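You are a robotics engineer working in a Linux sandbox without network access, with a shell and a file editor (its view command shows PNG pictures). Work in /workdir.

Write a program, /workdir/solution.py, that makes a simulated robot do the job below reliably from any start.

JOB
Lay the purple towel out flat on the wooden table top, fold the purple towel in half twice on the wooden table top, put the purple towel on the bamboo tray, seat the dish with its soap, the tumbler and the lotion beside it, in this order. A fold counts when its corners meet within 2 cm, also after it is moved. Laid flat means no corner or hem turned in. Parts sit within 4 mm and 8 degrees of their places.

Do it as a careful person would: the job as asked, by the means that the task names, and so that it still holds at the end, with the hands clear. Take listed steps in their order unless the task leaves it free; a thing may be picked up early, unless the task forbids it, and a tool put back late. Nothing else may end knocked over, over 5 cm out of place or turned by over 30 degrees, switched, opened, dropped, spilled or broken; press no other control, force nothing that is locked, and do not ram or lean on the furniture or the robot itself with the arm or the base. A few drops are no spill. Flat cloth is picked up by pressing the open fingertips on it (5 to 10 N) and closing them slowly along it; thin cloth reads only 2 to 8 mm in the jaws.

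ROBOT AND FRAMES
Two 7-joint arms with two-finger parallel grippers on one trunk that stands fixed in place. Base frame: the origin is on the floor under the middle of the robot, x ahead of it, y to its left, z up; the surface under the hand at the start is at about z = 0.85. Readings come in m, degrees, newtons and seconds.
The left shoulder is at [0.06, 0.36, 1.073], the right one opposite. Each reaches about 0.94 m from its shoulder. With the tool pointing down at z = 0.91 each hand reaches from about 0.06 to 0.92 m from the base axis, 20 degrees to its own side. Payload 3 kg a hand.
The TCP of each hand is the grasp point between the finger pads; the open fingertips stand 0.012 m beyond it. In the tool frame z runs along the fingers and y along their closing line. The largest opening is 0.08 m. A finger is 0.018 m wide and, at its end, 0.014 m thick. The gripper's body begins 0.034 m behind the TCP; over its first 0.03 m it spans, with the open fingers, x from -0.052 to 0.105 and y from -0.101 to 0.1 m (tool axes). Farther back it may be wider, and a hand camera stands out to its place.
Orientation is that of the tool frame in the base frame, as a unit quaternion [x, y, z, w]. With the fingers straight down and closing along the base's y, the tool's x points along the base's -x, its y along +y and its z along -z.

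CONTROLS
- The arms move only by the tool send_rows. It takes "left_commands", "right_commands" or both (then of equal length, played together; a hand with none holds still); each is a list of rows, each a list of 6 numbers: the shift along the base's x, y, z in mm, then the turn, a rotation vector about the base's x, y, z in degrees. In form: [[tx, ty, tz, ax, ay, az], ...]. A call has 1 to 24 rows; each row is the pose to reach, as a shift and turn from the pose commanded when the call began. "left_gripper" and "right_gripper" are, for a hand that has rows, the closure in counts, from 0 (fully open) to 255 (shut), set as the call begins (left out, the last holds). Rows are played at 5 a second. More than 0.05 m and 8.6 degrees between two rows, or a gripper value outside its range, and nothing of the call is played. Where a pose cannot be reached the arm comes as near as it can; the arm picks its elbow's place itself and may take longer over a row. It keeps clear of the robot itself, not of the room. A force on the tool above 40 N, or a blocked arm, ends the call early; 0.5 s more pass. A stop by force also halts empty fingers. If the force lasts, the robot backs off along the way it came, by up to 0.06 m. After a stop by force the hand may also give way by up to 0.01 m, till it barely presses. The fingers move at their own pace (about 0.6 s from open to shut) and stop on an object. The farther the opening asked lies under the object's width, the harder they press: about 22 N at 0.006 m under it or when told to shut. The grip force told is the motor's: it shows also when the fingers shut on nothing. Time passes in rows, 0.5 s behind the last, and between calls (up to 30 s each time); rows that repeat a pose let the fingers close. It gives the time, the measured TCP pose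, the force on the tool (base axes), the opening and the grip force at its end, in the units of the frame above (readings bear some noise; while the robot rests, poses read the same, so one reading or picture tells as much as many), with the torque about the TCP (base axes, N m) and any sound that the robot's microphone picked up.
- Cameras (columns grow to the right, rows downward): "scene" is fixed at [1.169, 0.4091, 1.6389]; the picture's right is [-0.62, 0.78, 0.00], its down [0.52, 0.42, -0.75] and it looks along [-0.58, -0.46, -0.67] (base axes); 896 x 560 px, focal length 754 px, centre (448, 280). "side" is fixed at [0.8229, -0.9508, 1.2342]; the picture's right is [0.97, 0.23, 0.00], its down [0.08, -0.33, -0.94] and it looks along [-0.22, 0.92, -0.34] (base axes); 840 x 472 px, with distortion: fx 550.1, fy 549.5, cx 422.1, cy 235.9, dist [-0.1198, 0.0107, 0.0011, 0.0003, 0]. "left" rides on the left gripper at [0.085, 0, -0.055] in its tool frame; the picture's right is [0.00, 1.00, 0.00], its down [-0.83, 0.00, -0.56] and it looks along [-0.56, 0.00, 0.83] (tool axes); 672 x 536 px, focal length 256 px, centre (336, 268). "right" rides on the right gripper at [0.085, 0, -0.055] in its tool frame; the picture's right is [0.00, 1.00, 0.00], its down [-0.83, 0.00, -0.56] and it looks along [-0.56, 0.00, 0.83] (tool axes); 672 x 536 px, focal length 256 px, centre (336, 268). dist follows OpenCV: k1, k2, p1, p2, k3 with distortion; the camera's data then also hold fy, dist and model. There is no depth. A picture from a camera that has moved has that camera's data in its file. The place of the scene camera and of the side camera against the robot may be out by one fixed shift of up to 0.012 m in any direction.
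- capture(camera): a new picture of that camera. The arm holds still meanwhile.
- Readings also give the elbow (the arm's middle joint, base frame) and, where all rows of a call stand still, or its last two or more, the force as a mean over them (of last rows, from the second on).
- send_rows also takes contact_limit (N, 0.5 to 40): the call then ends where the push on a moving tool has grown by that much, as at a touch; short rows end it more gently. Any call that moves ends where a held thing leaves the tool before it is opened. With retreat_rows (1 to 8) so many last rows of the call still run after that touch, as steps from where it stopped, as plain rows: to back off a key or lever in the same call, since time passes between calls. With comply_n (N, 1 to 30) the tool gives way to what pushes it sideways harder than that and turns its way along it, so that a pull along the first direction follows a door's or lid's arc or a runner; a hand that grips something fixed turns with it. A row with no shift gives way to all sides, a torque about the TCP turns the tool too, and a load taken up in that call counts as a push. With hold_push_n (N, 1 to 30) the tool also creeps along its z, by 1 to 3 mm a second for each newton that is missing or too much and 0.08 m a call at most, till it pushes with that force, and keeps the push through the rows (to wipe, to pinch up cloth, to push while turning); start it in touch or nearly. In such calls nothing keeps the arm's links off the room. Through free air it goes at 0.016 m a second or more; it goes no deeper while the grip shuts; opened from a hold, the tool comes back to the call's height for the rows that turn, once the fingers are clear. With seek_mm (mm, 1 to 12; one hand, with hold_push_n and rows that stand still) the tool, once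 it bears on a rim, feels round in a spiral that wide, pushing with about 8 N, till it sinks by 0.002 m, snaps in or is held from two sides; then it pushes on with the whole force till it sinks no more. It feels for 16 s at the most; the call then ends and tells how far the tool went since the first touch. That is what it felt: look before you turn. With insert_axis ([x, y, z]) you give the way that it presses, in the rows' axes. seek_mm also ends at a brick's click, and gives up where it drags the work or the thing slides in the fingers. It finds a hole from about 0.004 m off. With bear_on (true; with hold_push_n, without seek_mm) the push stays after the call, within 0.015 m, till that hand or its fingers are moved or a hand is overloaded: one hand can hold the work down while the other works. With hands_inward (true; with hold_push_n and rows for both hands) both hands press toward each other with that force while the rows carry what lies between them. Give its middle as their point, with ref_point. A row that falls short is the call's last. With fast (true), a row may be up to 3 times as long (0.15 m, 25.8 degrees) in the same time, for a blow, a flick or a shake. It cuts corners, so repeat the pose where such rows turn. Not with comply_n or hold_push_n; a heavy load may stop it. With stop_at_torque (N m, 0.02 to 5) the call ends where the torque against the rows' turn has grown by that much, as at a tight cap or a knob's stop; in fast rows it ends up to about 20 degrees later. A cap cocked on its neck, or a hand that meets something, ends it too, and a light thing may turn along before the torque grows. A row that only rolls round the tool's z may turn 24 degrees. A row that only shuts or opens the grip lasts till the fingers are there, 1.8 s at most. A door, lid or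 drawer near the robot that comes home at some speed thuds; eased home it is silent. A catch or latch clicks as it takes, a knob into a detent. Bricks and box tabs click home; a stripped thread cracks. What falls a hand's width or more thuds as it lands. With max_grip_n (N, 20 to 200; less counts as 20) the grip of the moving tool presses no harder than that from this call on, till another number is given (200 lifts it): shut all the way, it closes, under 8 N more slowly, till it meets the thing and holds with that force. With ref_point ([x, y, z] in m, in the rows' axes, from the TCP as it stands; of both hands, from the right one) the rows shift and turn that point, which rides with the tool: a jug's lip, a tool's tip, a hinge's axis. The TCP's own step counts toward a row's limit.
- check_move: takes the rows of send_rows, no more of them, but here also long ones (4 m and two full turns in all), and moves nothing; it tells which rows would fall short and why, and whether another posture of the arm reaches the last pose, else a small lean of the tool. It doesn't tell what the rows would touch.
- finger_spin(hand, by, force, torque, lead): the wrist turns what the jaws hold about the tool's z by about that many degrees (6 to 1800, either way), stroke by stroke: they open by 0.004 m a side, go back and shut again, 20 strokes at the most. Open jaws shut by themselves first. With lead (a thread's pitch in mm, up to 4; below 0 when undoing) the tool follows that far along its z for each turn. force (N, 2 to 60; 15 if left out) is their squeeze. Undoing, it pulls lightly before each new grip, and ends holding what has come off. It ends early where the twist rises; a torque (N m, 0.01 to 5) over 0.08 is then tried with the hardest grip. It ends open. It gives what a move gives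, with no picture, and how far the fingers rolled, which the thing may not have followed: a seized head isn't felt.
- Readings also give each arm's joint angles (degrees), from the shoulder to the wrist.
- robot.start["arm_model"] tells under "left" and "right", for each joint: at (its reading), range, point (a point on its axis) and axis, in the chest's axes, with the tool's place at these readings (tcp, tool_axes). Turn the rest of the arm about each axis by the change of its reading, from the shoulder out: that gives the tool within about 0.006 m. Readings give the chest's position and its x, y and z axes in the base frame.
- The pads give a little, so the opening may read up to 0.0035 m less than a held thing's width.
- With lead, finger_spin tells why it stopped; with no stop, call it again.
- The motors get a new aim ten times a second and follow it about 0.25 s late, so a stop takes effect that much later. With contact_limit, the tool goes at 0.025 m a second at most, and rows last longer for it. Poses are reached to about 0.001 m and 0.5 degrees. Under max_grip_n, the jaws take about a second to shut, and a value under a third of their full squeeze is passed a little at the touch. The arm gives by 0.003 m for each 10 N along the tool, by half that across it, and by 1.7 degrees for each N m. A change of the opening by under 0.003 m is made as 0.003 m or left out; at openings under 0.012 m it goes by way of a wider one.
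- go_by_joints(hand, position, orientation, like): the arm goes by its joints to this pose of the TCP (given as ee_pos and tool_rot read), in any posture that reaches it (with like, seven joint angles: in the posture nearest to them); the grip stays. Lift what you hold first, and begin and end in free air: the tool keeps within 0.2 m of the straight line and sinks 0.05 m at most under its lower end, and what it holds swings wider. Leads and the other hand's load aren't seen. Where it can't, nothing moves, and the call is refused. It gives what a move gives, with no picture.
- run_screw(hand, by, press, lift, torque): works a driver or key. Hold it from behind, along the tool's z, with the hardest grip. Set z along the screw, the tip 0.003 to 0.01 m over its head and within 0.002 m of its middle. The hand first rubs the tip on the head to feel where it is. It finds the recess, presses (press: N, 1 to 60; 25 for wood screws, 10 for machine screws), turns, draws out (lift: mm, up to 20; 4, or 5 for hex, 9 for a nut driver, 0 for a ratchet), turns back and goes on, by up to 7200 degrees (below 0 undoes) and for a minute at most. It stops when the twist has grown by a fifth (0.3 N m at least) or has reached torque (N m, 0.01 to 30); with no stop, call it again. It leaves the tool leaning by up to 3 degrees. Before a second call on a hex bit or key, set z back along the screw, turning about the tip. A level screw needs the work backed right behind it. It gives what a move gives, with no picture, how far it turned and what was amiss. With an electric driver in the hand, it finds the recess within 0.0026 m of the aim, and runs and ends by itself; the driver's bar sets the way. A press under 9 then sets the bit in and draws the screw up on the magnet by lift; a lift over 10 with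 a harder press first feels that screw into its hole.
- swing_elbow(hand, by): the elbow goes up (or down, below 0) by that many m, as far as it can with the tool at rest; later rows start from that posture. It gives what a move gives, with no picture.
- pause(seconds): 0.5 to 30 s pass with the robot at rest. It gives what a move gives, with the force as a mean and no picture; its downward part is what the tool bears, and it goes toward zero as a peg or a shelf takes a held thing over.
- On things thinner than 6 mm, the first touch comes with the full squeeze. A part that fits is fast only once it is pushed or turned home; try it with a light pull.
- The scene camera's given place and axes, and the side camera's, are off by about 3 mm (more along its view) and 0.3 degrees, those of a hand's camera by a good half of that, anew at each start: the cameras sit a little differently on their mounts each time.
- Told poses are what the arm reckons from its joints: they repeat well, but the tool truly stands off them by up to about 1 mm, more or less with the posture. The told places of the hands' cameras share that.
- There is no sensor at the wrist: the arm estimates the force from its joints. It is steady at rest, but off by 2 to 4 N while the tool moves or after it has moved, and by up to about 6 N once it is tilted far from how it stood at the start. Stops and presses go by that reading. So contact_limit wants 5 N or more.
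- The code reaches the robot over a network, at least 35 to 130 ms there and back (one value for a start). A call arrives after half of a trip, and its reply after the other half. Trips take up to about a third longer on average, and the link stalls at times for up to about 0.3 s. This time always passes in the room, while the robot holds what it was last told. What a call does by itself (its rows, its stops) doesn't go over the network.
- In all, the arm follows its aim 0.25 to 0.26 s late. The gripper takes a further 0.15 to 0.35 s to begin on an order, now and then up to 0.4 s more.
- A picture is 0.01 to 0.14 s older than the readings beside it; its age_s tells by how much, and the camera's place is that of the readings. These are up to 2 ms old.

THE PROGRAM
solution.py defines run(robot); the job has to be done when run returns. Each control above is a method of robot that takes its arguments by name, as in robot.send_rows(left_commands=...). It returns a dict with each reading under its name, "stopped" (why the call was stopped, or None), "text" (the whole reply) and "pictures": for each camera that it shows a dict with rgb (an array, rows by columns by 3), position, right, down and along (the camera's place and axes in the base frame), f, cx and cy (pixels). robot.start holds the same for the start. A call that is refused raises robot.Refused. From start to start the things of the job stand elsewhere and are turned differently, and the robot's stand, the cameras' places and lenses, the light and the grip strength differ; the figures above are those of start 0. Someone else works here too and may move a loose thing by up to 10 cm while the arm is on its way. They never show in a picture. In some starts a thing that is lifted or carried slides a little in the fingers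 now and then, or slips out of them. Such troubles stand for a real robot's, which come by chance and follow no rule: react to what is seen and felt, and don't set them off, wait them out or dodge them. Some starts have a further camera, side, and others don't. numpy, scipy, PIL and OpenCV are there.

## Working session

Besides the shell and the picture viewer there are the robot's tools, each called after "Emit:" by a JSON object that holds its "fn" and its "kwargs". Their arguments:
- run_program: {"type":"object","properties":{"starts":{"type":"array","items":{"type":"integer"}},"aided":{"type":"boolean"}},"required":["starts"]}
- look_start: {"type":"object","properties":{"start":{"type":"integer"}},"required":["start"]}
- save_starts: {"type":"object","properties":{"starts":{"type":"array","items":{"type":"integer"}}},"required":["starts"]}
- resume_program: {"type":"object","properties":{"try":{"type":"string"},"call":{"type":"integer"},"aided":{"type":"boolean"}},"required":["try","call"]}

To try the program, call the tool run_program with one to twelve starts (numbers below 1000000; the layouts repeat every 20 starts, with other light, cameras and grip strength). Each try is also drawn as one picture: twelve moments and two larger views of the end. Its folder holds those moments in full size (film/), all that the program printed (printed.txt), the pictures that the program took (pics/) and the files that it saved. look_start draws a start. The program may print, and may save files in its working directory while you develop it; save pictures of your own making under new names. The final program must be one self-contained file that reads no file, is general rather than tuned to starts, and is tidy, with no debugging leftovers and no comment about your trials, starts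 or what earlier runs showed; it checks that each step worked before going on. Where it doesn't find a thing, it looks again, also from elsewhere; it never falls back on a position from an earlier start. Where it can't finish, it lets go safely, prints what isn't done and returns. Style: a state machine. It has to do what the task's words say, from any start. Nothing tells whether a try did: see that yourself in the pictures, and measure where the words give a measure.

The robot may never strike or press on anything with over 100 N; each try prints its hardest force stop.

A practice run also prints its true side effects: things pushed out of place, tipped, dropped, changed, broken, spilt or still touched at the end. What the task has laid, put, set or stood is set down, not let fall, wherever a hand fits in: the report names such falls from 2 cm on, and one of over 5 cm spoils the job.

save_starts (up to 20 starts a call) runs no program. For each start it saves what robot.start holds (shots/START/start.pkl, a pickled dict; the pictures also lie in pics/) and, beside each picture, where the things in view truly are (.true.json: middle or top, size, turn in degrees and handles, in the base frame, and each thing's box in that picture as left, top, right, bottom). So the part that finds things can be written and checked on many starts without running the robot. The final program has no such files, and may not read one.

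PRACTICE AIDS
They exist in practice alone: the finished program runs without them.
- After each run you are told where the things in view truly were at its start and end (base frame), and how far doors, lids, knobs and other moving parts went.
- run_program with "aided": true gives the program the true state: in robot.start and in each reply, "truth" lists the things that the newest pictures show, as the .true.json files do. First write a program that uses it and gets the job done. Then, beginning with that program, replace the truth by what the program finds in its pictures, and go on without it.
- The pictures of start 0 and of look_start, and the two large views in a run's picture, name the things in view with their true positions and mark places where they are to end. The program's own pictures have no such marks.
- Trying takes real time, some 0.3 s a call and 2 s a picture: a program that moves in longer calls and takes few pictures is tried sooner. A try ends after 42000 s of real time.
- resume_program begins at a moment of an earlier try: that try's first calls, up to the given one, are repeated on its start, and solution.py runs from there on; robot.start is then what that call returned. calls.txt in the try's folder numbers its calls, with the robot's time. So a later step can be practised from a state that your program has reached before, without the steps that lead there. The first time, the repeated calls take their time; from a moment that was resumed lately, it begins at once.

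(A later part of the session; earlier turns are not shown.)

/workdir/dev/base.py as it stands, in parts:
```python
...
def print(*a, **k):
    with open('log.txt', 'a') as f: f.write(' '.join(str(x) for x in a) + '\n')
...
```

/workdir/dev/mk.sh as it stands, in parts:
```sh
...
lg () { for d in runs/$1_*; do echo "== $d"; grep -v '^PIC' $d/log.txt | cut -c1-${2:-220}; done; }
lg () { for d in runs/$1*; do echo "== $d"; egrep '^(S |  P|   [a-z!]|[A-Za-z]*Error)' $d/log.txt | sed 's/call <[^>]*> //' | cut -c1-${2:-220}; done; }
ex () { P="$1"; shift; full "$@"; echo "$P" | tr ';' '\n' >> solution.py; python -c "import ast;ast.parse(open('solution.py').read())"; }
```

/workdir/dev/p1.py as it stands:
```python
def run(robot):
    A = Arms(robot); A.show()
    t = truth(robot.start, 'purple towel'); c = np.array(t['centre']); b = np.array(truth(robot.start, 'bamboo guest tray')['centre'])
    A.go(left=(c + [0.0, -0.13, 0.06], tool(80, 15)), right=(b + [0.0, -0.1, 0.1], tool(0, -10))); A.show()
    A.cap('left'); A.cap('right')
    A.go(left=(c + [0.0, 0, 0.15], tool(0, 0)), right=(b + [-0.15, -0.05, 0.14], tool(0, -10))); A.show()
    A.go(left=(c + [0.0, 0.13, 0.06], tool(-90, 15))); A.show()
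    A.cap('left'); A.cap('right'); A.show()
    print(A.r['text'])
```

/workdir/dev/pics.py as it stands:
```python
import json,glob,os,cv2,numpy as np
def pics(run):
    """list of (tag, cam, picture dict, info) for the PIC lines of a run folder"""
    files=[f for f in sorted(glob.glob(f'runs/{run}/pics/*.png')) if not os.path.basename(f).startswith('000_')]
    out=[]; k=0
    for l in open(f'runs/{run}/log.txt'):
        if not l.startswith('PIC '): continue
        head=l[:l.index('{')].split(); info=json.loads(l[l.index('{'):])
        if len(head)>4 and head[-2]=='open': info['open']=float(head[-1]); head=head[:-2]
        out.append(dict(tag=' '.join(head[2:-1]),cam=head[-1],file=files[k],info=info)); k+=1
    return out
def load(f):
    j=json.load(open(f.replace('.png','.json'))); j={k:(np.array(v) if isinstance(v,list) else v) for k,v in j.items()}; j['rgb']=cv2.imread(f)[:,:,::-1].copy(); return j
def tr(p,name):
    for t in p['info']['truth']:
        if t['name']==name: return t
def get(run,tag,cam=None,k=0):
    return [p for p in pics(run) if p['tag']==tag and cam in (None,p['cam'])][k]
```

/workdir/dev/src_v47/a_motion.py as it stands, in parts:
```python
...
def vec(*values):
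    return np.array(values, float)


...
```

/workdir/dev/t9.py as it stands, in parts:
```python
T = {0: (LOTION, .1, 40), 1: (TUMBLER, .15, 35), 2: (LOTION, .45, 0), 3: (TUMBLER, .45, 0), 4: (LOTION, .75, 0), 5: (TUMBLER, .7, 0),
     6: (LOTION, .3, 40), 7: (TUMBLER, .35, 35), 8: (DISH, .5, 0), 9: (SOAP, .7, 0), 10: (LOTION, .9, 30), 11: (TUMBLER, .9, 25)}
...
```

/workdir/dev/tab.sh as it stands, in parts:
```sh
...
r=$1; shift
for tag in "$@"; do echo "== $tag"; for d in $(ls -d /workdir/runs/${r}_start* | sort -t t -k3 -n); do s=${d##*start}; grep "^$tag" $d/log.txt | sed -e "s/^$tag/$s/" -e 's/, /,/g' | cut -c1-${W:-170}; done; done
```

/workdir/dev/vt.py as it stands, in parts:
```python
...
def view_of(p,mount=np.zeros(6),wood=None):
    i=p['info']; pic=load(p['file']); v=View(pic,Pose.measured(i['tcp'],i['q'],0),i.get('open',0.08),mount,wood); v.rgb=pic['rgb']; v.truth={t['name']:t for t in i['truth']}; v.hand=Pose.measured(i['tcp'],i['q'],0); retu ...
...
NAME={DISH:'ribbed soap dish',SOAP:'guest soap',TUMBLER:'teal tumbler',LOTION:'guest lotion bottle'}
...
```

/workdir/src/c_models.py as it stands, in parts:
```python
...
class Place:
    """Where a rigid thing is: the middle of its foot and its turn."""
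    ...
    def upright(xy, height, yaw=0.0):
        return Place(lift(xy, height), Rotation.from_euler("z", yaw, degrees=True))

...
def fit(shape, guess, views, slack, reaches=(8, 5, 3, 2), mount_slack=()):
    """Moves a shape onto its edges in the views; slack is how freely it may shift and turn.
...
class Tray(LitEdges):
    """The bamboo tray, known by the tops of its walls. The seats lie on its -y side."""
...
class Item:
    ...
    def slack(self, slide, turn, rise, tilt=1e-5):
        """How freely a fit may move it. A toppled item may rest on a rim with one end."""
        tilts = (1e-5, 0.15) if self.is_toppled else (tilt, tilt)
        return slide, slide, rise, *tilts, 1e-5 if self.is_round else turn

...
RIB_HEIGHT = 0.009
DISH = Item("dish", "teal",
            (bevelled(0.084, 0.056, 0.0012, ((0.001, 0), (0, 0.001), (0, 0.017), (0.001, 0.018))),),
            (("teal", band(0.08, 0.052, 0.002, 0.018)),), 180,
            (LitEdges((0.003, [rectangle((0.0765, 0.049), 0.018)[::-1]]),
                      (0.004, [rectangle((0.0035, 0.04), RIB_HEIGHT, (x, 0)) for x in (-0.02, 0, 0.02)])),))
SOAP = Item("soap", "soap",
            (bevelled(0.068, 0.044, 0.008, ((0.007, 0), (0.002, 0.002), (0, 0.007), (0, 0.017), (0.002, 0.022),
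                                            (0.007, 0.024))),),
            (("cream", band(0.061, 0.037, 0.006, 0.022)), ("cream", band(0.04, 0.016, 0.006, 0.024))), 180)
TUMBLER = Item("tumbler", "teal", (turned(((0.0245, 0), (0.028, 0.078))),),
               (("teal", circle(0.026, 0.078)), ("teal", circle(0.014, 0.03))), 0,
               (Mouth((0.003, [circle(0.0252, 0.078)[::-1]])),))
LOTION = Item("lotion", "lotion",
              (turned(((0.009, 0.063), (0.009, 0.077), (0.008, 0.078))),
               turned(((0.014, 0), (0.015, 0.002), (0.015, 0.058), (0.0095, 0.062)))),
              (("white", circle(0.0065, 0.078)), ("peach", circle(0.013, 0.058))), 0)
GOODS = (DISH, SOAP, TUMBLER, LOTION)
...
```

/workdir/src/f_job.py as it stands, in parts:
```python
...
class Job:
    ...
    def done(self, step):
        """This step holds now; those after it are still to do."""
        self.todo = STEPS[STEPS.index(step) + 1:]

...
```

```bash
cd /workdir && for s in 7 11; do echo == $s; grep -v '^PIC' runs/050_start$s/log.txt | sed 's/ J \[.*//' | cut -c1-230; done
```

```text
== 7
start 7
S survey ok t0-10 c0 [232, 198, 3] rel [[7, 1, 18], [-98, 264, 24], [-168, 239, 0]] d01 19 d32 78 max 296 xy 295 top 34 open 0.31 sides [101, 284, 105, 290]
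S find_item ok t10-14 dish [-221.0, 87.0, 14.0] y3 | soap [-214.0, -17.0, 17.0] y-52 | tumbler [-209.0, -99.0, 44.0] y-87 | lotion [-205.0, -164.0, 44.0] y-87
   grasp dish h 0.02 p 0 -87>-0 gap 0.015
   take 55.4 F 24.7
S take_item ok t14-23 dish [-221.0, 87.0, 14.0] y3 | soap [-214.0, -17.0, 17.0] y-52 | tumbler [-209.0, -99.0, 44.0] y-87 | lotion [-205.0, -164.0, 44.0] y-87
   held dish met 0.61 off [-0.0, 0.8, -0.6] tilt 0.5
   !! t30 stopped in row 3 (right hand): the force on the tool changed by as much as was asked; the  []
   lower [0.3, 0.1, 5.7] False
   held dish met 0.60 off [0.1, 0.6, -0.7] tilt 0.1
   !! t35 stopped in row 4 (right hand): the force on the tool changed by as much as was asked; the  []
   lower [0.7, -0.2, -0.2] True
S put_item ok t23-38 dish [-68.0, -107.0, 29.0] y90 | soap [-214.0, -17.0, 17.0] y-52 | tumbler [-209.0, -99.0, 44.0] y-87 | lotion [-205.0, -164.0, 44.0] y-87
S check_seat ok t38-40 dish [-68.0, -107.0, 15.0] y90 | soap [-214.0, -17.0, 17.0] y-52 | tumbler [-209.0, -99.0, 44.0] y-87 | lotion [-205.0, -164.0, 44.0] y-87
S rub_dish_in ok t40-49 dish [-68.0, -107.0, 15.0] y90 | soap [-214.0, -17.0, 17.0] y-52 | tumbler [-209.0, -99.0, 44.0] y-87 | lotion [-205.0, -164.0, 44.0] y-87
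S check_seat ok t49-52 dish [-68.0, -107.0, 15.0] y90 | soap [-214.0, -17.0, 17.0] y-52 | tumbler [-209.0, -99.0, 44.0] y-87 | lotion [-205.0, -164.0, 44.0] y-87
S find_item ok t52-55 dish [-68.0, -107.0, 15.0] y90 | soap [-214.0, -17.0, 17.0] y-52 | tumbler [-209.0, -99.0, 44.0] y-87 | lotion [-205.0, -164.0, 44.0] y-87
   grasp soap h 0.025 p -30 38>-0 gap 0.015
   take 43.7 F 24.9
S take_item ok t55-64 dish [-68.0, -107.0, 15.0] y90 | soap [-214.0, -17.0, 17.0] y-52 | tumbler [-209.0, -99.0, 44.0] y-87 | lotion [-205.0, -164.0, 44.0] y-87
   held soap met 0.87 off [-0.1, 0.9, -0.5] tilt 0.1
   !! t72 stopped in row 5 (right hand): the force on the tool changed by as much as was asked; the  []
   lower [0.5, 0.4, 0.5] True
S put_item ok t64-74 dish [-68.0, -107.0, 15.0] y90 | soap [-68.0, -106.0, 44.0] y-90 | tumbler [-209.0, -99.0, 44.0] y-87 | lotion [-205.0, -164.0, 44.0] y-87
S check_seat ok t74-77 dish [-68.0, -107.0, 15.0] y90 | soap [-67.0, -106.0, 27.0] y-90 | tumbler [-209.0, -99.0, 44.0] y-87 | lotion [-205.0, -164.0, 44.0] y-87
S find_item ok t77-80 dish [-68.0, -107.0, 15.0] y90 | soap [-67.0, -106.0, 27.0] y-90 | tumbler [-209.0, -99.0, 44.0] y-87 | lotion [-205.0, -164.0, 44.0] y-87
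   grasp tumbler h 0.064 p 0 60>60 gap 0.015
   take 55.0 F 24.7
S take_item ok t80-89 dish [-68.0, -107.0, 15.0] y90 | soap [-67.0, -106.0, 27.0] y-90 | tumbler [-209.0, -99.0, 44.0] y-87 | lotion [-205.0, -164.0, 44.0] y-87
   dropped from 55
S put_item FAIL t89-98 dish [-68.0, -107.0, 15.0] y90 | soap [-67.0, -106.0, 27.0] y-90 | tumbler [-209.0, -99.0, 44.0] y-87 | lotion [-205.0, -164.0, 44.0] y-87
  P put_item: the tumbler slipped out
S find_item FAIL t102-118 dish [-68.0, -107.0, 15.0] y90 | soap [-67.0, -106.0, 27.0] y-91 | tumbler [-5.0, -546.0, -769.0] y2 | lotion [-205.0, -164.0, 44.0] y-87
  P find_item: the tumbler is not to be seen
S find_item FAIL t120-140 dish [-68.0, -107.0, 15.0] y90 | soap [-67.0, -106.0, 27.0] y-91 | tumbler [-5.0, -546.0, -769.0] y2 | lotion [-205.0, -164.0, 44.0] y-87
  P find_item: the tumbler is not to be seen
S find_item FAIL t142-157 dish [-68.0, -107.0, 15.0] y90 | soap [-67.0, -106.0, 27.0] y-91 | tumbler [-5.0, -546.0, -769.0] y2 | lotion [-205.0, -164.0, 44.0] y-87
  P find_item: the tumbler is not to be seen
S find_item FAIL t160-178 dish [-68.0, -107.0, 15.0] y90 | soap [-67.0, -106.0, 27.0] y-91 | tumbler [-5.0, -546.0, -769.0] y2 | lotion [-205.0, -164.0, 44.0] y-87
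  P find_item: the tumbler is not to be seen
S find_item FAIL t180-193 dish [-68.0, -107.0, 15.0] y90 | soap [-67.0, -106.0, 27.0] y-91 | tumbler [-5.0, -546.0, -769.0] y2 | lotion [-205.0, -164.0, 44.0] y-87
  P find_item: the tumbler is not to be seen
S find_item FAIL t196-208 dish [-68.0, -107.0, 15.0] y90 | soap [-67.0, -106.0, 27.0] y-91 | tumbler [-5.0, -546.0, -769.0] y2 | lotion [-205.0, -164.0, 44.0] y-87
  P find_item: the tumbler is not to be seen
S find_item FAIL t211-223 dish [-68.0, -107.0, 15.0] y90 | soap [-67.0, -106.0, 27.0] y-91 | tumbler [-5.0, -546.0, -769.0] y2 | lotion [-205.0, -164.0, 44.0] y-87
  P find_item: the tumbler is not to be seen
S find_item FAIL t225-238 dish [-68.0, -107.0, 15.0] y90 | soap [-67.0, -106.0, 27.0] y-91 | tumbler [-5.0, -546.0, -769.0] y2 | lotion [-205.0, -164.0, 44.0] y-87
  P find_item: the tumbler is not to be seen
   !! t256  ['right hand out of reach, approached as far as the arm can: row 11 (row 11: joint 1 at its end (1 is at the shoulder); short by 0.02 m and 4.0 degrees)']
   !! t256  ['right hand out of reach, approached as far as the arm can: row 1 (row 1: joint 1 at its end (1 is at the shoulder); short by 0.031 m and 0.0 degrees)']
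S find_item FAIL t241-256 dish [-68.0, -107.0, 15.0] y90 | soap [-67.0, -106.0, 27.0] y-91 | tumbler [-5.0, -546.0, -769.0] y2 | lotion [-205.0, -164.0, 44.0] y-87
  P find_item: it found no way there; nothing moved
   !! t257  ['right hand out of reach, approached as far as the arm can: row 1 (row 1: joint 1 at its end (1 is at the shoulder); short by 0.024 m and 0.0 degrees)']
S find_item FAIL t267-281 dish [-68.0, -107.0, 15.0] y90 | soap [-67.0, -106.0, 27.0] y-91 | tumbler [-5.0, -546.0, -769.0] y2 | lotion [-205.0, -164.0, 44.0] y-87
  P find_item: the tumbler is not to be seen
S find_item FAIL t284-298 dish [-68.0, -107.0, 15.0] y90 | soap [-67.0, -106.0, 27.0] y-91 | tumbler [-5.0, -546.0, -769.0] y2 | lotion [-205.0, -164.0, 44.0] y-87
  P find_item: the tumbler is not to be seen
  P Not done: seat the tumbler, seat the lotion
== 11
start 11
S survey ok t0-10 c0 [218, 96, 3] rel [[8, -1, 18], [-40, 279, 25], [-114, 269, 0]] d01 20 d32 79 max 297 xy 296 top 34 open 0.31 sides [97, 289, 108, 295]
S find_item ok t10-14 dish [-198.0, 113.0, 14.0] y-3 | soap [-204.0, 10.0, 17.0] y-58 | tumbler [-208.0, -72.0, 44.0] y-93 | lotion [-212.0, -138.0, 44.0] y-93
   grasp dish h 0.02 p 0 87>-0 gap 0.015
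   take 55.2 F 40.7
S take_item ok t14-23 dish [-198.0, 113.0, 14.0] y-3 | soap [-204.0, 10.0, 17.0] y-58 | tumbler [-208.0, -72.0, 44.0] y-93 | lotion [-212.0, -138.0, 44.0] y-93
   held dish met 0.78 off [0.7, -1.0, 0.9] tilt 0.5
   !! t30 stopped in row 3 (right hand): the force on the tool changed by as much as was asked; the  []
   lower [0.5, -0.4, 5.9] False
   held dish met 0.71 off [1.2, -0.8, 0.7] tilt 0.4
   !! t34 stopped in row 4 (right hand): the force on the tool changed by as much as was asked; the  []
   lower [0.3, -0.1, 1.0] True
S put_item ok t23-38 dish [-67.0, -108.0, 28.0] y-90 | soap [-204.0, 10.0, 17.0] y-58 | tumbler [-208.0, -72.0, 44.0] y-93 | lotion [-212.0, -138.0, 44.0] y-93
S check_seat ok t38-40 dish [-67.0, -109.0, 15.0] y-90 | soap [-204.0, 10.0, 17.0] y-58 | tumbler [-208.0, -72.0, 44.0] y-93 | lotion [-212.0, -138.0, 44.0] y-93
S rub_dish_in ok t40-49 dish [-67.0, -109.0, 15.0] y-90 | soap [-204.0, 10.0, 17.0] y-58 | tumbler [-208.0, -72.0, 44.0] y-93 | lotion [-212.0, -138.0, 44.0] y-93
S check_seat ok t49-52 dish [-69.0, -108.0, 15.0] y-90 | soap [-204.0, 10.0, 17.0] y-58 | tumbler [-208.0, -72.0, 44.0] y-93 | lotion [-212.0, -138.0, 44.0] y-93
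S find_item ok t52-54 dish [-69.0, -108.0, 15.0] y-90 | soap [-204.0, 10.0, 17.0] y-58 | tumbler [-208.0, -72.0, 44.0] y-93 | lotion [-212.0, -138.0, 44.0] y-93
   grasp soap h 0.025 p -30 32>-0 gap 0.015
   take 43.2 F 41.2
S take_item ok t54-62 dish [-69.0, -108.0, 15.0] y-90 | soap [-204.0, 10.0, 17.0] y-58 | tumbler [-208.0, -72.0, 44.0] y-93 | lotion [-212.0, -138.0, 44.0] y-93
   held soap met 0.93 off [0.4, -0.5, -0.8] tilt 0.2
   !! t69 stopped in row 4 (right hand): the force on the tool changed by as much as was asked; the  []
   lower [-0.4, -0.1, 0.8] True
S put_item ok t62-72 dish [-69.0, -108.0, 15.0] y-90 | soap [-68.0, -109.0, 43.0] y-90 | tumbler [-208.0, -72.0, 44.0] y-93 | lotion [-212.0, -138.0, 44.0] y-93
S check_seat ok t72-74 dish [-69.0, -108.0, 15.0] y-90 | soap [-69.0, -109.0, 27.0] y-90 | tumbler [-208.0, -72.0, 44.0] y-93 | lotion [-212.0, -138.0, 44.0] y-93
S find_item ok t74-77 dish [-69.0, -108.0, 15.0] y-90 | soap [-69.0, -109.0, 27.0] y-90 | tumbler [-208.0, -72.0, 44.0] y-93 | lotion [-212.0, -138.0, 44.0] y-93
   grasp tumbler h 0.064 p 0 60>60 gap 0.015
   take 55.2 F 41.4
S take_item ok t77-86 dish [-69.0, -108.0, 15.0] y-90 | soap [-69.0, -109.0, 27.0] y-90 | tumbler [-208.0, -72.0, 44.0] y-93 | lotion [-212.0, -138.0, 44.0] y-93
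   dropped from 55
S put_item FAIL t86-94 dish [-69.0, -108.0, 15.0] y-90 | soap [-69.0, -109.0, 27.0] y-90 | tumbler [-208.0, -72.0, 44.0] y-93 | lotion [-212.0, -138.0, 44.0] y-93
  P put_item: the tumbler slipped out
S find_item ok t97-115 dish [-69.0, -107.0, 15.0] y-89 | soap [-73.0, -108.0, 27.0] y-89 | tumbler [1.0, -90.0, 41.0] y-108 | lotion [-212.0, -138.0, 44.0] y-93
   grasp toppled tumbler h 0.036 p 0 138>130 gap 0.015
   take 50.6 F 41.0
   lower [-0.3, -0.3, -4.7] True
S stand_up ok t115-140 dish [-69.0, -107.0, 15.0] y-89 | soap [-73.0, -108.0, 27.0] y-89 | tumbler [1.0, -90.0, 41.0] y-108 | lotion [-212.0, -138.0, 44.0] y-93
S find_item ok t140-158 dish [-69.0, -107.0, 15.0] y-89 | soap [-73.0, -108.0, 27.0] y-89 | tumbler [-174.0, 260.0, 26.0] y45 | lotion [-212.0, -138.0, 44.0] y-93
   take 52.7 F 40.2
   !! t172 stopped in row 5 (right hand): the force on the tool changed by as much as was asked; the  []
   lower [0.2, 0.3, -0.5] True
S stand_up ok t158-176 dish [-69.0, -107.0, 15.0] y-89 | soap [-73.0, -108.0, 27.0] y-89 | tumbler [-174.0, 260.0, 26.0] y45 | lotion [-212.0, -138.0, 44.0] y-93
S find_item ok t176-188 dish [-69.0, -107.0, 15.0] y-89 | soap [-73.0, -108.0, 27.0] y-89 | tumbler [-162.0, 251.0, 39.0] y102 | lotion [-212.0, -138.0, 44.0] y-93
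   grasp tumbler h 0.064 p 0 30>30 gap 0.015
   take 53.6 F 41.3
S take_item ok t188-197 dish [-69.0, -107.0, 15.0] y-89 | soap [-73.0, -108.0, 27.0] y-89 | tumbler [-162.0, 251.0, 39.0] y102 | lotion [-212.0, -138.0, 44.0] y-93
   held tumbler met 0.42 off [0.3, -0.3, 1.9] tilt 0.1
   !! t204 stopped in row 4 (right hand): the force on the tool changed by as much as was asked; the  []
   lower [-0.2, 0.1, 4.4] False
   held tumbler met 0.70 off [1.9, 0.1, 1.1] tilt 1.5
   !! t209 stopped in row 4 (right hand): the force on the tool changed by as much as was asked; the  []
   lower [-0.1, 0.1, -0.4] True
S put_item ok t197-211 dish [-69.0, -107.0, 15.0] y-89 | soap [-73.0, -108.0, 27.0] y-89 | tumbler [21.0, -109.0, 63.0] y101 | lotion [-212.0, -138.0, 44.0] y-93
S check_seat ok t211-213 dish [-69.0, -107.0, 15.0] y-89 | soap [-73.0, -108.0, 27.0] y-89 | tumbler [20.0, -108.0, 45.0] y101 | lotion [-212.0, -138.0, 44.0] y-93
S find_item ok t213-216 dish [-69.0, -107.0, 15.0] y-89 | soap [-73.0, -108.0, 27.0] y-89 | tumbler [20.0, -108.0, 45.0] y101 | lotion [-212.0, -138.0, 44.0] y-93
   grasp lotion h 0.049 p 10 150>150 gap 0.015
   take 29.9 F 41.0
S take_item ok t216-228 dish [-69.0, -107.0, 15.0] y-89 | soap [-73.0, -108.0, 27.0] y-89 | tumbler [20.0, -108.0, 45.0] y101 | lotion [-212.0, -138.0, 44.0] y-93
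   held lotion met 0.66 off [-0.2, 0.1, 0.8] tilt 0.6
   !! t237 stopped in row 6 (right hand): the force on the tool changed by as much as was asked; the  []
   lower [0.5, 0.2, 0.4] True
S put_item ok t228-239 dish [-69.0, -107.0, 15.0] y-89 | soap [-73.0, -108.0, 27.0] y-89 | tumbler [20.0, -108.0, 45.0] y101 | lotion [88.0, -108.0, 67.0] y-93
S check_seat ok t239-242 dish [-69.0, -107.0, 15.0] y-89 | soap [-73.0, -108.0, 27.0] y-89 | tumbler [20.0, -108.0, 45.0] y101 | lotion [87.0, -108.0, 45.0] y-93
S review ok t242-248 dish [-69.0, -107.0, 15.0] y-89 | soap [-73.0, -108.0, 27.0] y-89 | tumbler [20.0, -108.0, 45.0] y101 | lotion [87.0, -108.0, 45.0] y-93
  P Done.
```

```bash
cd /workdir && cat dev/t_plan3.py | head -50; diff dev/src_v42/e_plan.py src/e_plan.py; cat dev/t_sc.py | head -50
```

```text
import sys; sys.path.insert(0,'/workdir/dev')
from vt import *
import time
tray=Place.upright((.715,-.27),0,0); it=TOPPLED[TUMBLER]
spot=Place.upright((.555,-.02),0,130)
lot=Place.upright((.509,-.426),.0055); bl=tray_blocks(tray)+[Block.around(LOTION,lot),Block.around(DISH,Place.upright((.646,-.378),.006)),Block.around(SOAP,Place.upright((.646,-.378),.015))]
for x,y,yaw in ((.530,-.374,-1),(.51,-.378,0),(.49,-.378,0),(.51,-.36,90),(.51,-.35,-90),(.52,-.36,45),(.52,-.37,140)):
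    pl=Place.upright((x,y),.006,yaw); av=[]
    for k in range(3):
        t=time.time(); g=plan_grasp(it,pl,spot,bl,av); av.append(g)
        print((x,y,yaw),'along',g.along,'pitch',g.pitch,'yaw %.0f'%g.pick_yaw,'gap',g.gap,'room %.1f'%(1000*room(in_hand(g.pose(pl,g.pick_yaw),hand_points(g.width+g.gap)),bl)),'%.1fs'%(time.time()-t))
print(Place(vec(0,0,0),Rotation.from_euler('y',20,degrees=True)).lean)
59a60
>     along: float = 0.0
74c75,76
<         return Pose(place.xy, place.height + self.above_foot + dip, yaw, self.pitch * heading(yaw))
---
>         point = place.of([self.along, 0, self.above_foot + dip])
>         return Pose(point[:2], point[2] - TABLE_Z, yaw, place.lean + self.pitch * heading(yaw))
81c83,84
<           Grasp(TOPPLED[TUMBLER], 0.036, 0.054), Grasp(TOPPLED[LOTION], 0.018, 0.03))
---
>           *(Grasp(TOPPLED[TUMBLER], 0.036, 0.053 - 0.09 * along, along=along) for along in (0, 0.03, -0.016)),
>           Grasp(TOPPLED[LOTION], 0.018, 0.03), Grasp(TOPPLED[LOTION], 0.018, 0.03, along=0.032))
106,108c109,111
<             tried = any(other.item is item and abs(other.pick_yaw - pick_yaw) < 15 and other.pitch == pitch
<                         for other in avoid)
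<             score = pick + put - effort - 20 * tried
---
>             tried = sum(1 + (other.pitch == pitch) + (other.along == grasp.along) for other in avoid
>                         if other.item is item and abs(other.pick_yaw - pick_yaw) < 15)
>             score = pick + put - effort - 7 * tried
import sys; sys.path.insert(0,'/workdir/dev')
from vt import *
import dataclasses
from multiprocessing import Pool
OLD=dataclasses.replace(TUMBLER,details=())
E={0:(.535,-.3),1:(.435,-.15),2:(.385,-.3),3:(.435,-.2),4:(.485,-.15),5:(.485,-.1),6:(.385,-.15),7:(.435,-.25),8:(.435,-.15),9:(.435,-.15),10:(.435,-.2),11:(.385,-.3),12:(.535,-.1)}
def one(run):
    P=pics(run); v0=view_of(P[0]); out=[]; seen=set(); e,ty=E[int(run.split('start')[1])%20]; edge=e-.01; y=ty-.07
    grid=Grid(vec(edge-.04,y-.35),vec(edge+.42,y+.36),.003)
    for p in P:
        if p['tag']!='find_item': continue
        d=tr(p,'ribbed soap dish'); tum=tr(p,'teal tumbler')
        if not d or abs(d['centre'][0]-e-.212)>.005: continue
        for it in (TUMBLER,LOTION):
            t=tr(p,NAME[it])
            if not t or (t['tilt']<3 and abs(t['centre'][2]-.8945)<.002): continue
            key=(tuple(np.round(p['info']['tcp'],2)),tuple(t['centre']))
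            if key in seen: continue
            seen.add(key)
            v=view_of(p,np.array(p['info']['mount']),wood=v0.wood); taken=[vec(*d['centre'][:2])]
            if it is LOTION and tum: taken.append(vec(*tum['centre'][:2]))
            if not v.sees(np.array([t['centre']]))[0]: continue
            r=''
            for sh in ((OLD,) if it is TUMBLER else ())+(it,TOPPLED[it]):
                s,pl=locate(sh,v,grid,taken); c=pl and pl.of([TOPPLED_GRIP-.039,0,it.size[0]/2] if sh.is_toppled else [0,0,.039])
                r+=' | %.2f %3.0f'%(s,1000*np.linalg.norm(c-t['centre'])) if pl else ' |    -    '
            out.append('%s %s tilt %2d h %.2f d %.2f %s'%(run[-7:],it.name[:3],t['tilt'],v.hand.height,np.linalg.norm(v.hand.xy-t['centre'][:2]),r))
    return out
for l in sum(Pool(8).map(one,['049_start%d'%s for s in range(12)]+['047_start212']),[]): print(l)
```

```bash
cd /workdir && for s in 1 3 8; do echo == $s; grep -v '^PIC' runs/050_start$s/log.txt | sed 's/ J \[.*//' | sed -n '/dropped/,$p' | grep -v '!!' | cut -c1-200 | head -24; done
```

```text
== 1
   dropped from 55
S put_item FAIL t80-90 dish [-67.0, -108.0, 15.0] y-90 | soap [-67.0, -108.0, 27.0] y-90 | tumbler [-205.0, -92.0, 44.0] y-92 | lotion [-207.0, -158.0, 44.0] y-92
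  P put_item: the tumbler slipped out
S find_item ok t93-104 dish [-67.0, -108.0, 15.0] y-90 | soap [-67.0, -108.0, 27.0] y-90 | tumbler [-179.0, -112.0, 50.0] y-88 | lotion [-208.0, -158.0, 44.0] y-92
   grasp tumbler h 0.064 p 0 30>30 gap 0.015
   take 55.1 F 21.1
S take_item ok t104-113 dish [-67.0, -108.0, 15.0] y-90 | soap [-67.0, -108.0, 27.0] y-90 | tumbler [-179.0, -112.0, 50.0] y-88 | lotion [-208.0, -158.0, 44.0] y-92
   held tumbler met 0.60 off [0.5, -0.9, -0.1] tilt 0.3
   lower [0.8, 0.3, 5.3] False
   held tumbler met 0.73 off [0.8, -1.3, -0.3] tilt 1.0
   lower [-0.1, 0.5, -1.1] True
S put_item ok t113-126 dish [-68.0, -108.0, 15.0] y-90 | soap [-68.0, -108.0, 27.0] y-90 | tumbler [17.0, -110.0, 61.0] y-91 | lotion [-208.0, -158.0, 44.0] y-91
S check_seat ok t126-128 dish [-68.0, -108.0, 15.0] y-90 | soap [-68.0, -108.0, 27.0] y-90 | tumbler [19.0, -109.0, 45.0] y-91 | lotion [-208.0, -158.0, 44.0] y-91
S find_item ok t128-132 dish [-68.0, -108.0, 15.0] y-90 | soap [-68.0, -108.0, 27.0] y-90 | tumbler [19.0, -109.0, 45.0] y-91 | lotion [-208.0, -158.0, 44.0] y-91
   grasp lotion h 0.049 p 10 150>150 gap 0.015
   take 29.8 F 20.9
S take_item ok t132-144 dish [-68.0, -108.0, 15.0] y-90 | soap [-68.0, -108.0, 27.0] y-90 | tumbler [19.0, -109.0, 45.0] y-91 | lotion [-208.0, -158.0, 44.0] y-91
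   held lotion met 0.76 off [0.3, 0.3, 0.6] tilt 0.2
   lower [-0.1, -0.4, 0.1] True
S put_item ok t144-154 dish [-68.0, -108.0, 15.0] y-90 | soap [-68.0, -108.0, 27.0] y-90 | tumbler [19.0, -109.0, 45.0] y-91 | lotion [88.0, -108.0, 67.0] y-92
S check_seat ok t154-156 dish [-68.0, -108.0, 15.0] y-90 | soap [-68.0, -108.0, 27.0] y-90 | tumbler [19.0, -109.0, 45.0] y-91 | lotion [89.0, -108.0, 45.0] y-92
S review ok t156-162 dish [-68.0, -108.0, 15.0] y-90 | soap [-68.0, -108.0, 27.0] y-90 | tumbler [19.0, -109.0, 45.0] y-91 | lotion [89.0, -108.0, 45.0] y-92
  P Done.
== 3
   dropped from 66
S put_item FAIL t94-102 dish [-68.0, -108.0, 15.0] y-90 | soap [-69.0, -108.0, 27.0] y-90 | tumbler [-188.0, -8.0, 44.0] y-84 | lotion [-205.0, -156.0, 44.0] y-92
  P put_item: the tumbler slipped out
S find_item ok t104-108 dish [-68.0, -108.0, 15.0] y-90 | soap [-69.0, -108.0, 27.0] y-90 | tumbler [-97.0, -52.0, 65.0] y-84 | lotion [-205.0, -156.0, 44.0] y-92
   grasp tumbler h 0.064 p 0 30>30 gap 0.015
   take 54.0 F 35.3
S take_item ok t108-117 dish [-68.0, -108.0, 15.0] y-90 | soap [-69.0, -108.0, 27.0] y-90 | tumbler [-97.0, -52.0, 65.0] y-84 | lotion [-205.0, -156.0, 44.0] y-92
   held tumbler met 0.40 off [-0.0, 0.2, 2.7] tilt 0.1
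   lower [1.1, -0.1, 2.3] False
   held tumbler met 0.45 off [1.2, 1.5, 1.6] tilt 0.9
   lower [-0.2, 0.5, 5.0] False
S put_item ok t117-136 dish [-69.0, -108.0, 15.0] y-90 | soap [-69.0, -108.0, 27.0] y-90 | tumbler [15.0, -109.0, 65.0] y-84 | lotion [-205.0, -156.0, 44.0] y-92
S check_seat ok t136-138 dish [-69.0, -109.0, 15.0] y-90 | soap [-69.0, -108.0, 27.0] y-91 | tumbler [19.0, -108.0, 45.0] y-83 | lotion [-202.0, -157.0, 44.0] y-92
S find_item ok t138-141 dish [-69.0, -109.0, 15.0] y-90 | soap [-69.0, -108.0, 27.0] y-91 | tumbler [19.0, -108.0, 45.0] y-83 | lotion [-202.0, -157.0, 44.0] y-92
   grasp lotion h 0.049 p 0 150>150 gap 0.015
   take 29.8 F 34.6
S take_item ok t141-153 dish [-69.0, -109.0, 15.0] y-90 | soap [-69.0, -108.0, 27.0] y-91 | tumbler [19.0, -108.0, 45.0] y-83 | lotion [-202.0, -157.0, 44.0] y-92
   held lotion met 0.56 off [0.2, 0.4, -0.2] tilt 0.5
   lower [-0.1, -0.1, 0.4] True
S put_item ok t153-164 dish [-69.0, -109.0, 15.0] y-90 | soap [-69.0, -108.0, 27.0] y-91 | tumbler [19.0, -108.0, 45.0] y-83 | lotion [88.0, -107.0, 67.0] y-92
S check_seat ok t164-167 dish [-69.0, -109.0, 15.0] y-90 | soap [-69.0, -108.0, 27.0] y-91 | tumbler [19.0, -108.0, 45.0] y-83 | lotion [87.0, -109.0, 45.0] y-92
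S review ok t167-173 dish [-69.0, -109.0, 15.0] y-90 | soap [-69.0, -108.0, 27.0] y-91 | tumbler [19.0, -108.0, 45.0] y-83 | lotion [87.0, -109.0, 45.0] y-92
  P Done.
== 8
   dropped from 68
S put_item FAIL t24-33 dish [-200.0, 112.0, 14.0] y0 | soap [-200.0, 8.0, 17.0] y-55 | tumbler [-200.0, -74.0, 44.0] y-90 | lotion [-172.0, -138.0, 44.0] y152
  P put_item: the dish slipped out
S find_item ok t36-38 dish [-122.0, -1.0, 35.0] y-43 | soap [-200.0, 8.0, 17.0] y-55 | tumbler [-200.0, -74.0, 44.0] y-90 | lotion [-172.0, -138.0, 44.0] y152
   grasp dish h 0.02 p -20 46>0 gap 0.015
   take 55.4 F 32.4
S take_item ok t38-47 dish [-122.0, -1.0, 35.0] y-43 | soap [-200.0, 8.0, 17.0] y-55 | tumbler [-200.0, -74.0, 44.0] y-90 | lotion [-172.0, -138.0, 44.0] y152
   held dish met 0.85 off [-0.3, -0.4, 0.9] tilt 0.3
   lower [0.8, 0.2, 0.3] True
S put_item ok t47-56 dish [-68.0, -108.0, 29.0] y-90 | soap [-200.0, 8.0, 17.0] y-55 | tumbler [-200.0, -74.0, 44.0] y-90 | lotion [-172.0, -138.0, 44.0] y152
S check_seat ok t56-59 dish [-67.0, -108.0, 15.0] y-90 | soap [-200.0, 8.0, 17.0] y-55 | tumbler [-200.0, -74.0, 44.0] y-90 | lotion [-172.0, -138.0, 44.0] y152
S rub_dish_in ok t59-68 dish [-67.0, -108.0, 15.0] y-90 | soap [-200.0, 8.0, 17.0] y-55 | tumbler [-200.0, -74.0, 44.0] y-90 | lotion [-172.0, -138.0, 44.0] y152
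S check_seat ok t68-71 dish [-68.0, -109.0, 15.0] y-90 | soap [-200.0, 8.0, 17.0] y-55 | tumbler [-200.0, -74.0, 44.0] y-90 | lotion [-172.0, -138.0, 44.0] y152
S find_item ok t71-73 dish [-68.0, -109.0, 15.0] y-90 | soap [-200.0, 8.0, 17.0] y-55 | tumbler [-200.0, -74.0, 44.0] y-90 | lotion [-172.0, -138.0, 44.0] y152
   grasp soap h 0.025 p -30 35>0 gap 0.015
   take 43.4 F 32.8
S take_item ok t73-81 dish [-68.0, -109.0, 15.0] y-90 | soap [-200.0, 8.0, 17.0] y-55 | tumbler [-200.0, -74.0, 44.0] y-90 | lotion [-172.0, -138.0, 44.0] y152
   held soap met 0.88 off [0.1, 0.0, -0.6] tilt 0.6
   lower [-0.6, 0.0, 0.6] True
S put_item ok t81-91 dish [-68.0, -109.0, 15.0] y-90 | soap [-68.0, -109.0, 44.0] y-90 | tumbler [-200.0, -74.0, 44.0] y-90 | lotion [-172.0, -138.0, 44.0] y152
S check_seat ok t91-93 dish [-68.0, -109.0, 15.0] y-90 | soap [-68.0, -106.0, 27.0] y-90 | tumbler [-200.0, -74.0, 44.0] y-90 | lotion [-172.0, -138.0, 44.0] y152
S find_item ok t93-96 dish [-68.0, -109.0, 15.0] y-90 | soap [-68.0, -106.0, 27.0] y-90 | tumbler [-200.0, -74.0, 44.0] y-90 | lotion [-172.0, -138.0, 44.0] y152
   grasp tumbler h 0.064 p 0 90>90 gap 0.015
   take 55.2 F 32.9
```

```bash
cd /workdir && cat dev/vt.py; ls runs | sed 's/_.*//' | sort | uniq -c | tail -22
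```

```text
import sys,json,glob,pickle; sys.path.insert(0,'/workdir/dev')
from pics import *; from mont import mont
for _f in sorted(glob.glob('/workdir/src/[a-f]_*.py')): exec(compile(open(_f).read(),_f,'exec'))
def view_of(p,mount=np.zeros(6),wood=None):
    i=p['info']; pic=load(p['file']); v=View(pic,Pose.measured(i['tcp'],i['q'],0),i.get('open',0.08),mount,wood); v.rgb=pic['rgb']; v.truth={t['name']:t for t in i['truth']}; v.hand=Pose.measured(i['tcp'],i['q'],0); return v
def start_view(s,h):
    st=pickle.load(open(f'/workdir/shots/{s}/start.pkl','rb')); v=View(st['pictures'][h],Pose.measured(st[h+'_ee_pos'],st[h+'_tool_rot'],0),0.08,np.zeros(6),None); v.rgb=st['pictures'][h]['rgb']; v.truth={}
    for f in glob.glob(f'/workdir/shots/{s}/pics/*.true.json'):
        j=json.load(open(f))
        for t in (j if isinstance(j,list) else j.get('things',[])): v.truth[t['name']]=t
    return v
SHOTS=sorted(int(d.split('/')[-1]) for d in glob.glob('/workdir/shots/*'))
def mm(v): return np.round(np.array(v)*1000,1).tolist()
def draw(v,shape,place,col=(0,0,255),z=1,im=None):
    if im is None: im=cv2.resize(v.rgb[:,:,::-1],None,fx=z,fy=z,interpolation=cv2.INTER_CUBIC)
    P,_=shape.outline(place,v)
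    for q in v.project(place.of(P)): cv2.circle(im,(int((q[0]*z-.5)*16),int((q[1]*z-.5)*16)),12,col,-1,cv2.LINE_AA,4)
    return im
NAME={DISH:'ribbed soap dish',SOAP:'guest soap',TUMBLER:'teal tumbler',LOTION:'guest lotion bottle'}
def true_place(v,it):
    t=v.truth.get(NAME[it]); return t and Place.upright(t['centre'][:2],t['centre'][2]-.85-it.size[2]/2,t['yaw']+90)
MOUNT={0:[-1.1,0.2,3.3,1.1,0.7,-1.0],2:[0.9,2.0,-2.9,-1.8,4.1,0.5],5:[-0.1,0.3,-1.3,-1.3,-2.4,-1.6],8:[-1.5,0.1,1.2,-3.8,3.3,-0.8],12:[-0.8,0.5,-2.9,-1.1,-2.5,-0.5],13:[-0.2,0.6,3.9,-2.3,-0.9,1.1],17:[-1.4,-1.0,-0.3,1.1,-2.8,2.1],18:[0.5,0.8,-2.3,-2.3,0.9,0.8]}
     12 029
      1 030
      1 031
      1 032
     12 033
      1 034
      1 035
     12 036
      1 037
      1 038
      1 039
      1 040
     12 041
     12 042
      1 043
      1 044
      1 045
      1 046
      1 047
      5 048
     12 049
      7 050
```

```bash
cd /workdir && cat > dev/t_cs.py <<'E'
import sys; sys.path.insert(0,'/workdir/dev')
from vt import *
import dataclasses
from multiprocessing import Pool
OLD=dataclasses.replace(TUMBLER,details=())
def one(run):
    try: P=pics(run)
    except Exception as e: return []
    if not P: return []
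    v0=view_of(P[0]); out=[]
    for p in P:
        if p['tag']!='check_seat': continue
        t=tr(p,'teal tumbler'); T=tr(p,'bamboo guest tray')
        if not t or not T: continue
        seat=vec(*T['centre'][:2])+[.019,-.108]
        if np.linalg.norm(seat-t['centre'][:2])>.006: continue
        if np.linalg.norm(vec(*p['info']['tcp'][:2])-seat)>.046: continue
        v=view_of(p,np.array(p['info']['mount']),wood=v0.wood); r=''
        for sh,reach in ((OLD,(4,3,2)),(TUMBLER,(4,3,2)),(TUMBLER,(6,4,3,2))):
            res=[]
            for off in ((0,0),(.002,0),(-.002,0),(0,.002),(0,-.002)):
                pl,met,_=fit(sh,Place.upright(seat+off,Tray.FLOOR),[v],sh.slack(.004,.1,.0005),reach)
                res.append((met,1000*np.linalg.norm(pl.xy-t['centre'][:2])))
            res=np.array(res); r+=' | %.2f min %.2f err %.1f max %.1f'%(res[0,0],res[:,0].min(),res[0,1],res[:,1].max())
        out.append(run+r); break
    return out
import os
runs=[d for d in sorted(os.listdir('/workdir/runs')) if d[:3] in ('036','041','049','050')]
for l in sum(Pool(8).map(one,runs),[]): print(l)
E
python dev/t_cs.py
```

```text
049_start0 | 0.88 min 0.76 err 1.2 max 1.3 | 0.90 min 0.54 err 1.2 max 1.2 | 0.90 min 0.90 err 1.2 max 1.2
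049_start10 | 0.96 min 0.40 err 0.5 max 2.2 | 0.97 min 0.30 err 0.6 max 2.0 | 0.97 min 0.97 err 0.6 max 0.6
049_start11 | 0.41 min 0.21 err 0.1 max 2.8 | 0.36 min 0.21 err 0.3 max 2.8 | 0.96 min 0.29 err 2.8 max 2.8
049_start2 | 0.97 min 0.38 err 1.6 max 1.8 | 0.98 min 0.35 err 1.7 max 2.1 | 0.98 min 0.98 err 1.7 max 1.7
049_start4 | 0.98 min 0.45 err 0.9 max 2.0 | 0.98 min 0.28 err 0.9 max 2.1 | 0.98 min 0.98 err 0.9 max 0.9
049_start6 | 0.97 min 0.38 err 0.2 max 2.5 | 0.97 min 0.29 err 0.2 max 1.8 | 0.97 min 0.97 err 0.2 max 0.2
049_start9 | 0.96 min 0.39 err 1.5 max 1.7 | 0.98 min 0.29 err 1.6 max 1.7 | 0.97 min 0.97 err 1.6 max 1.6
050_start0 | 0.94 min 0.93 err 0.9 max 0.9 | 0.95 min 0.94 err 0.8 max 0.8 | 0.95 min 0.95 err 0.8 max 0.8
050_start1 | 0.93 min 0.42 err 0.7 max 2.4 | 0.96 min 0.39 err 0.8 max 2.5 | 0.96 min 0.96 err 0.8 max 0.8
050_start11 | 0.37 min 0.30 err 0.8 max 2.6 | 0.66 min 0.29 err 2.5 max 2.6 | 0.96 min 0.28 err 2.6 max 2.6
050_start3 | 0.94 min 0.91 err 0.6 max 0.6 | 0.95 min 0.90 err 0.5 max 0.5 | 0.94 min 0.94 err 0.5 max 0.5
050_start8 | 0.94 min 0.45 err 0.6 max 2.6 | 0.96 min 0.38 err 0.6 max 2.7 | 0.97 min 0.97 err 0.6 max 0.6
050_start9 | 0.97 min 0.32 err 1.6 max 1.6 | 0.98 min 0.29 err 1.7 max 1.7 | 0.98 min 0.97 err 1.7 max 1.7
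```

```bash
cd /workdir && cat > dev/t_cs.py <<'E'
import sys; sys.path.insert(0,'/workdir/dev')
from vt import *
from multiprocessing import Pool
SE={DISH:(Tray.DISH_SEAT,Tray.FLOOR),SOAP:(Tray.DISH_SEAT,Tray.FLOOR+RIB_HEIGHT),TUMBLER:(Tray.TUMBLER_SEAT,Tray.FLOOR),LOTION:(Tray.LOTION_SEAT,Tray.FLOOR)}
def one(run):
    try: P=pics(run)
    except Exception as e: return []
    if not P: return []
    v0=view_of(P[0]); out=[]; done=set()
    for p in P:
        if p['tag']!='check_seat': continue
        T=tr(p,'bamboo guest tray')
        if not T: continue
        for it in GOODS[::-1]:
            t=tr(p,NAME[it]); seat=vec(*T['centre'][:2])+SE[it][0]
            if t and np.linalg.norm(seat-t['centre'][:2])<.006: break
        else: continue
        if it in done or np.linalg.norm(vec(*p['info']['tcp'][:2])-seat)>.046: continue
        done.add(it)
        v=view_of(p,np.array(p['info']['mount']),wood=v0.wood); r=[]
        for reach in ((4,3,2),(6,4,3,2),(8,5,3,2),(10,7,5,3,2)):
            res=[]
            for off in ((0,0),(.002,0),(-.002,0),(0,.002),(0,-.002)):
                pl,met,_=fit(it,Place.upright(seat+off,SE[it][1]),[v],it.slack(.004,.1,.0005),reach)
                res.append((met,1000*np.linalg.norm(pl.xy-t['centre'][:2])))
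            res=np.array(res); r.append([res[0,0],res[:,0].min(),res[0,1],res[:,1].max()])
        out.append((it.name,run,r))
    return out
import os
runs=[d for d in sorted(os.listdir('/workdir/runs')) if d[:3] in ('029','033','036','041','049','050')]
R=sum(Pool(8).map(one,runs),[])
for it in GOODS:
    A=np.array([r for n,_,r in R if n==it.name]); print(it.name,len(A))
    for k in range(4): print('   met0 min %.2f med %.2f | off min %.2f n<.45 %d | err0 mean %.1f max %.1f | off max %.1f'%(A[:,k,0].min(),np.median(A[:,k,0]),A[:,k,1].min(),(A[:,k,1]<.45).sum(),A[:,k,2].mean(),A[:,k,2].max(),A[:,k,3].max()))
E
python dev/t_cs.py
```

```text
dish 18
   met0 min 0.95 med 0.99 | off min 0.56 n<.45 0 | err0 mean 0.8 max 1.7 | off max 5.4
   met0 min 0.96 med 0.99 | off min 0.96 n<.45 0 | err0 mean 0.8 max 1.7 | off max 1.8
   met0 min 0.97 med 0.99 | off min 0.96 n<.45 0 | err0 mean 0.8 max 1.7 | off max 1.7
   met0 min 0.96 med 0.99 | off min 0.96 n<.45 0 | err0 mean 0.8 max 1.7 | off max 1.7
soap 18
   met0 min 0.35 med 1.00 | off min 0.35 n<.45 2 | err0 mean 1.1 max 3.1 | off max 7.3
   met0 min 0.78 med 1.00 | off min 0.48 n<.45 0 | err0 mean 0.9 max 2.1 | off max 10.3
   met0 min 0.78 med 1.00 | off min 0.76 n<.45 0 | err0 mean 0.9 max 2.1 | off max 2.1
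   met0 min 0.81 med 1.00 | off min 0.78 n<.45 0 | err0 mean 0.9 max 2.1 | off max 2.1
tumbler 13
   met0 min 0.36 med 0.96 | off min 0.21 n<.45 10 | err0 mean 1.0 max 2.5 | off max 2.8
   met0 min 0.90 med 0.97 | off min 0.28 n<.45 2 | err0 mean 1.2 max 2.8 | off max 2.8
   met0 min 0.90 med 0.97 | off min 0.90 n<.45 0 | err0 mean 1.2 max 2.8 | off max 2.8
   met0 min 0.90 med 0.97 | off min 0.90 n<.45 0 | err0 mean 1.2 max 2.8 | off max 2.8
lotion 11
   met0 min 0.86 med 0.89 | off min 0.19 n<.45 5 | err0 mean 1.0 max 1.9 | off max 3.4
   met0 min 0.86 med 0.89 | off min 0.19 n<.45 1 | err0 mean 1.0 max 1.9 | off max 2.7
   met0 min 0.86 med 0.89 | off min 0.86 n<.45 0 | err0 mean 1.0 max 1.9 | off max 1.9
   met0 min 0.86 med 0.89 | off min 0.86 n<.45 0 | err0 mean 1.0 max 1.9 | off max 1.9
```

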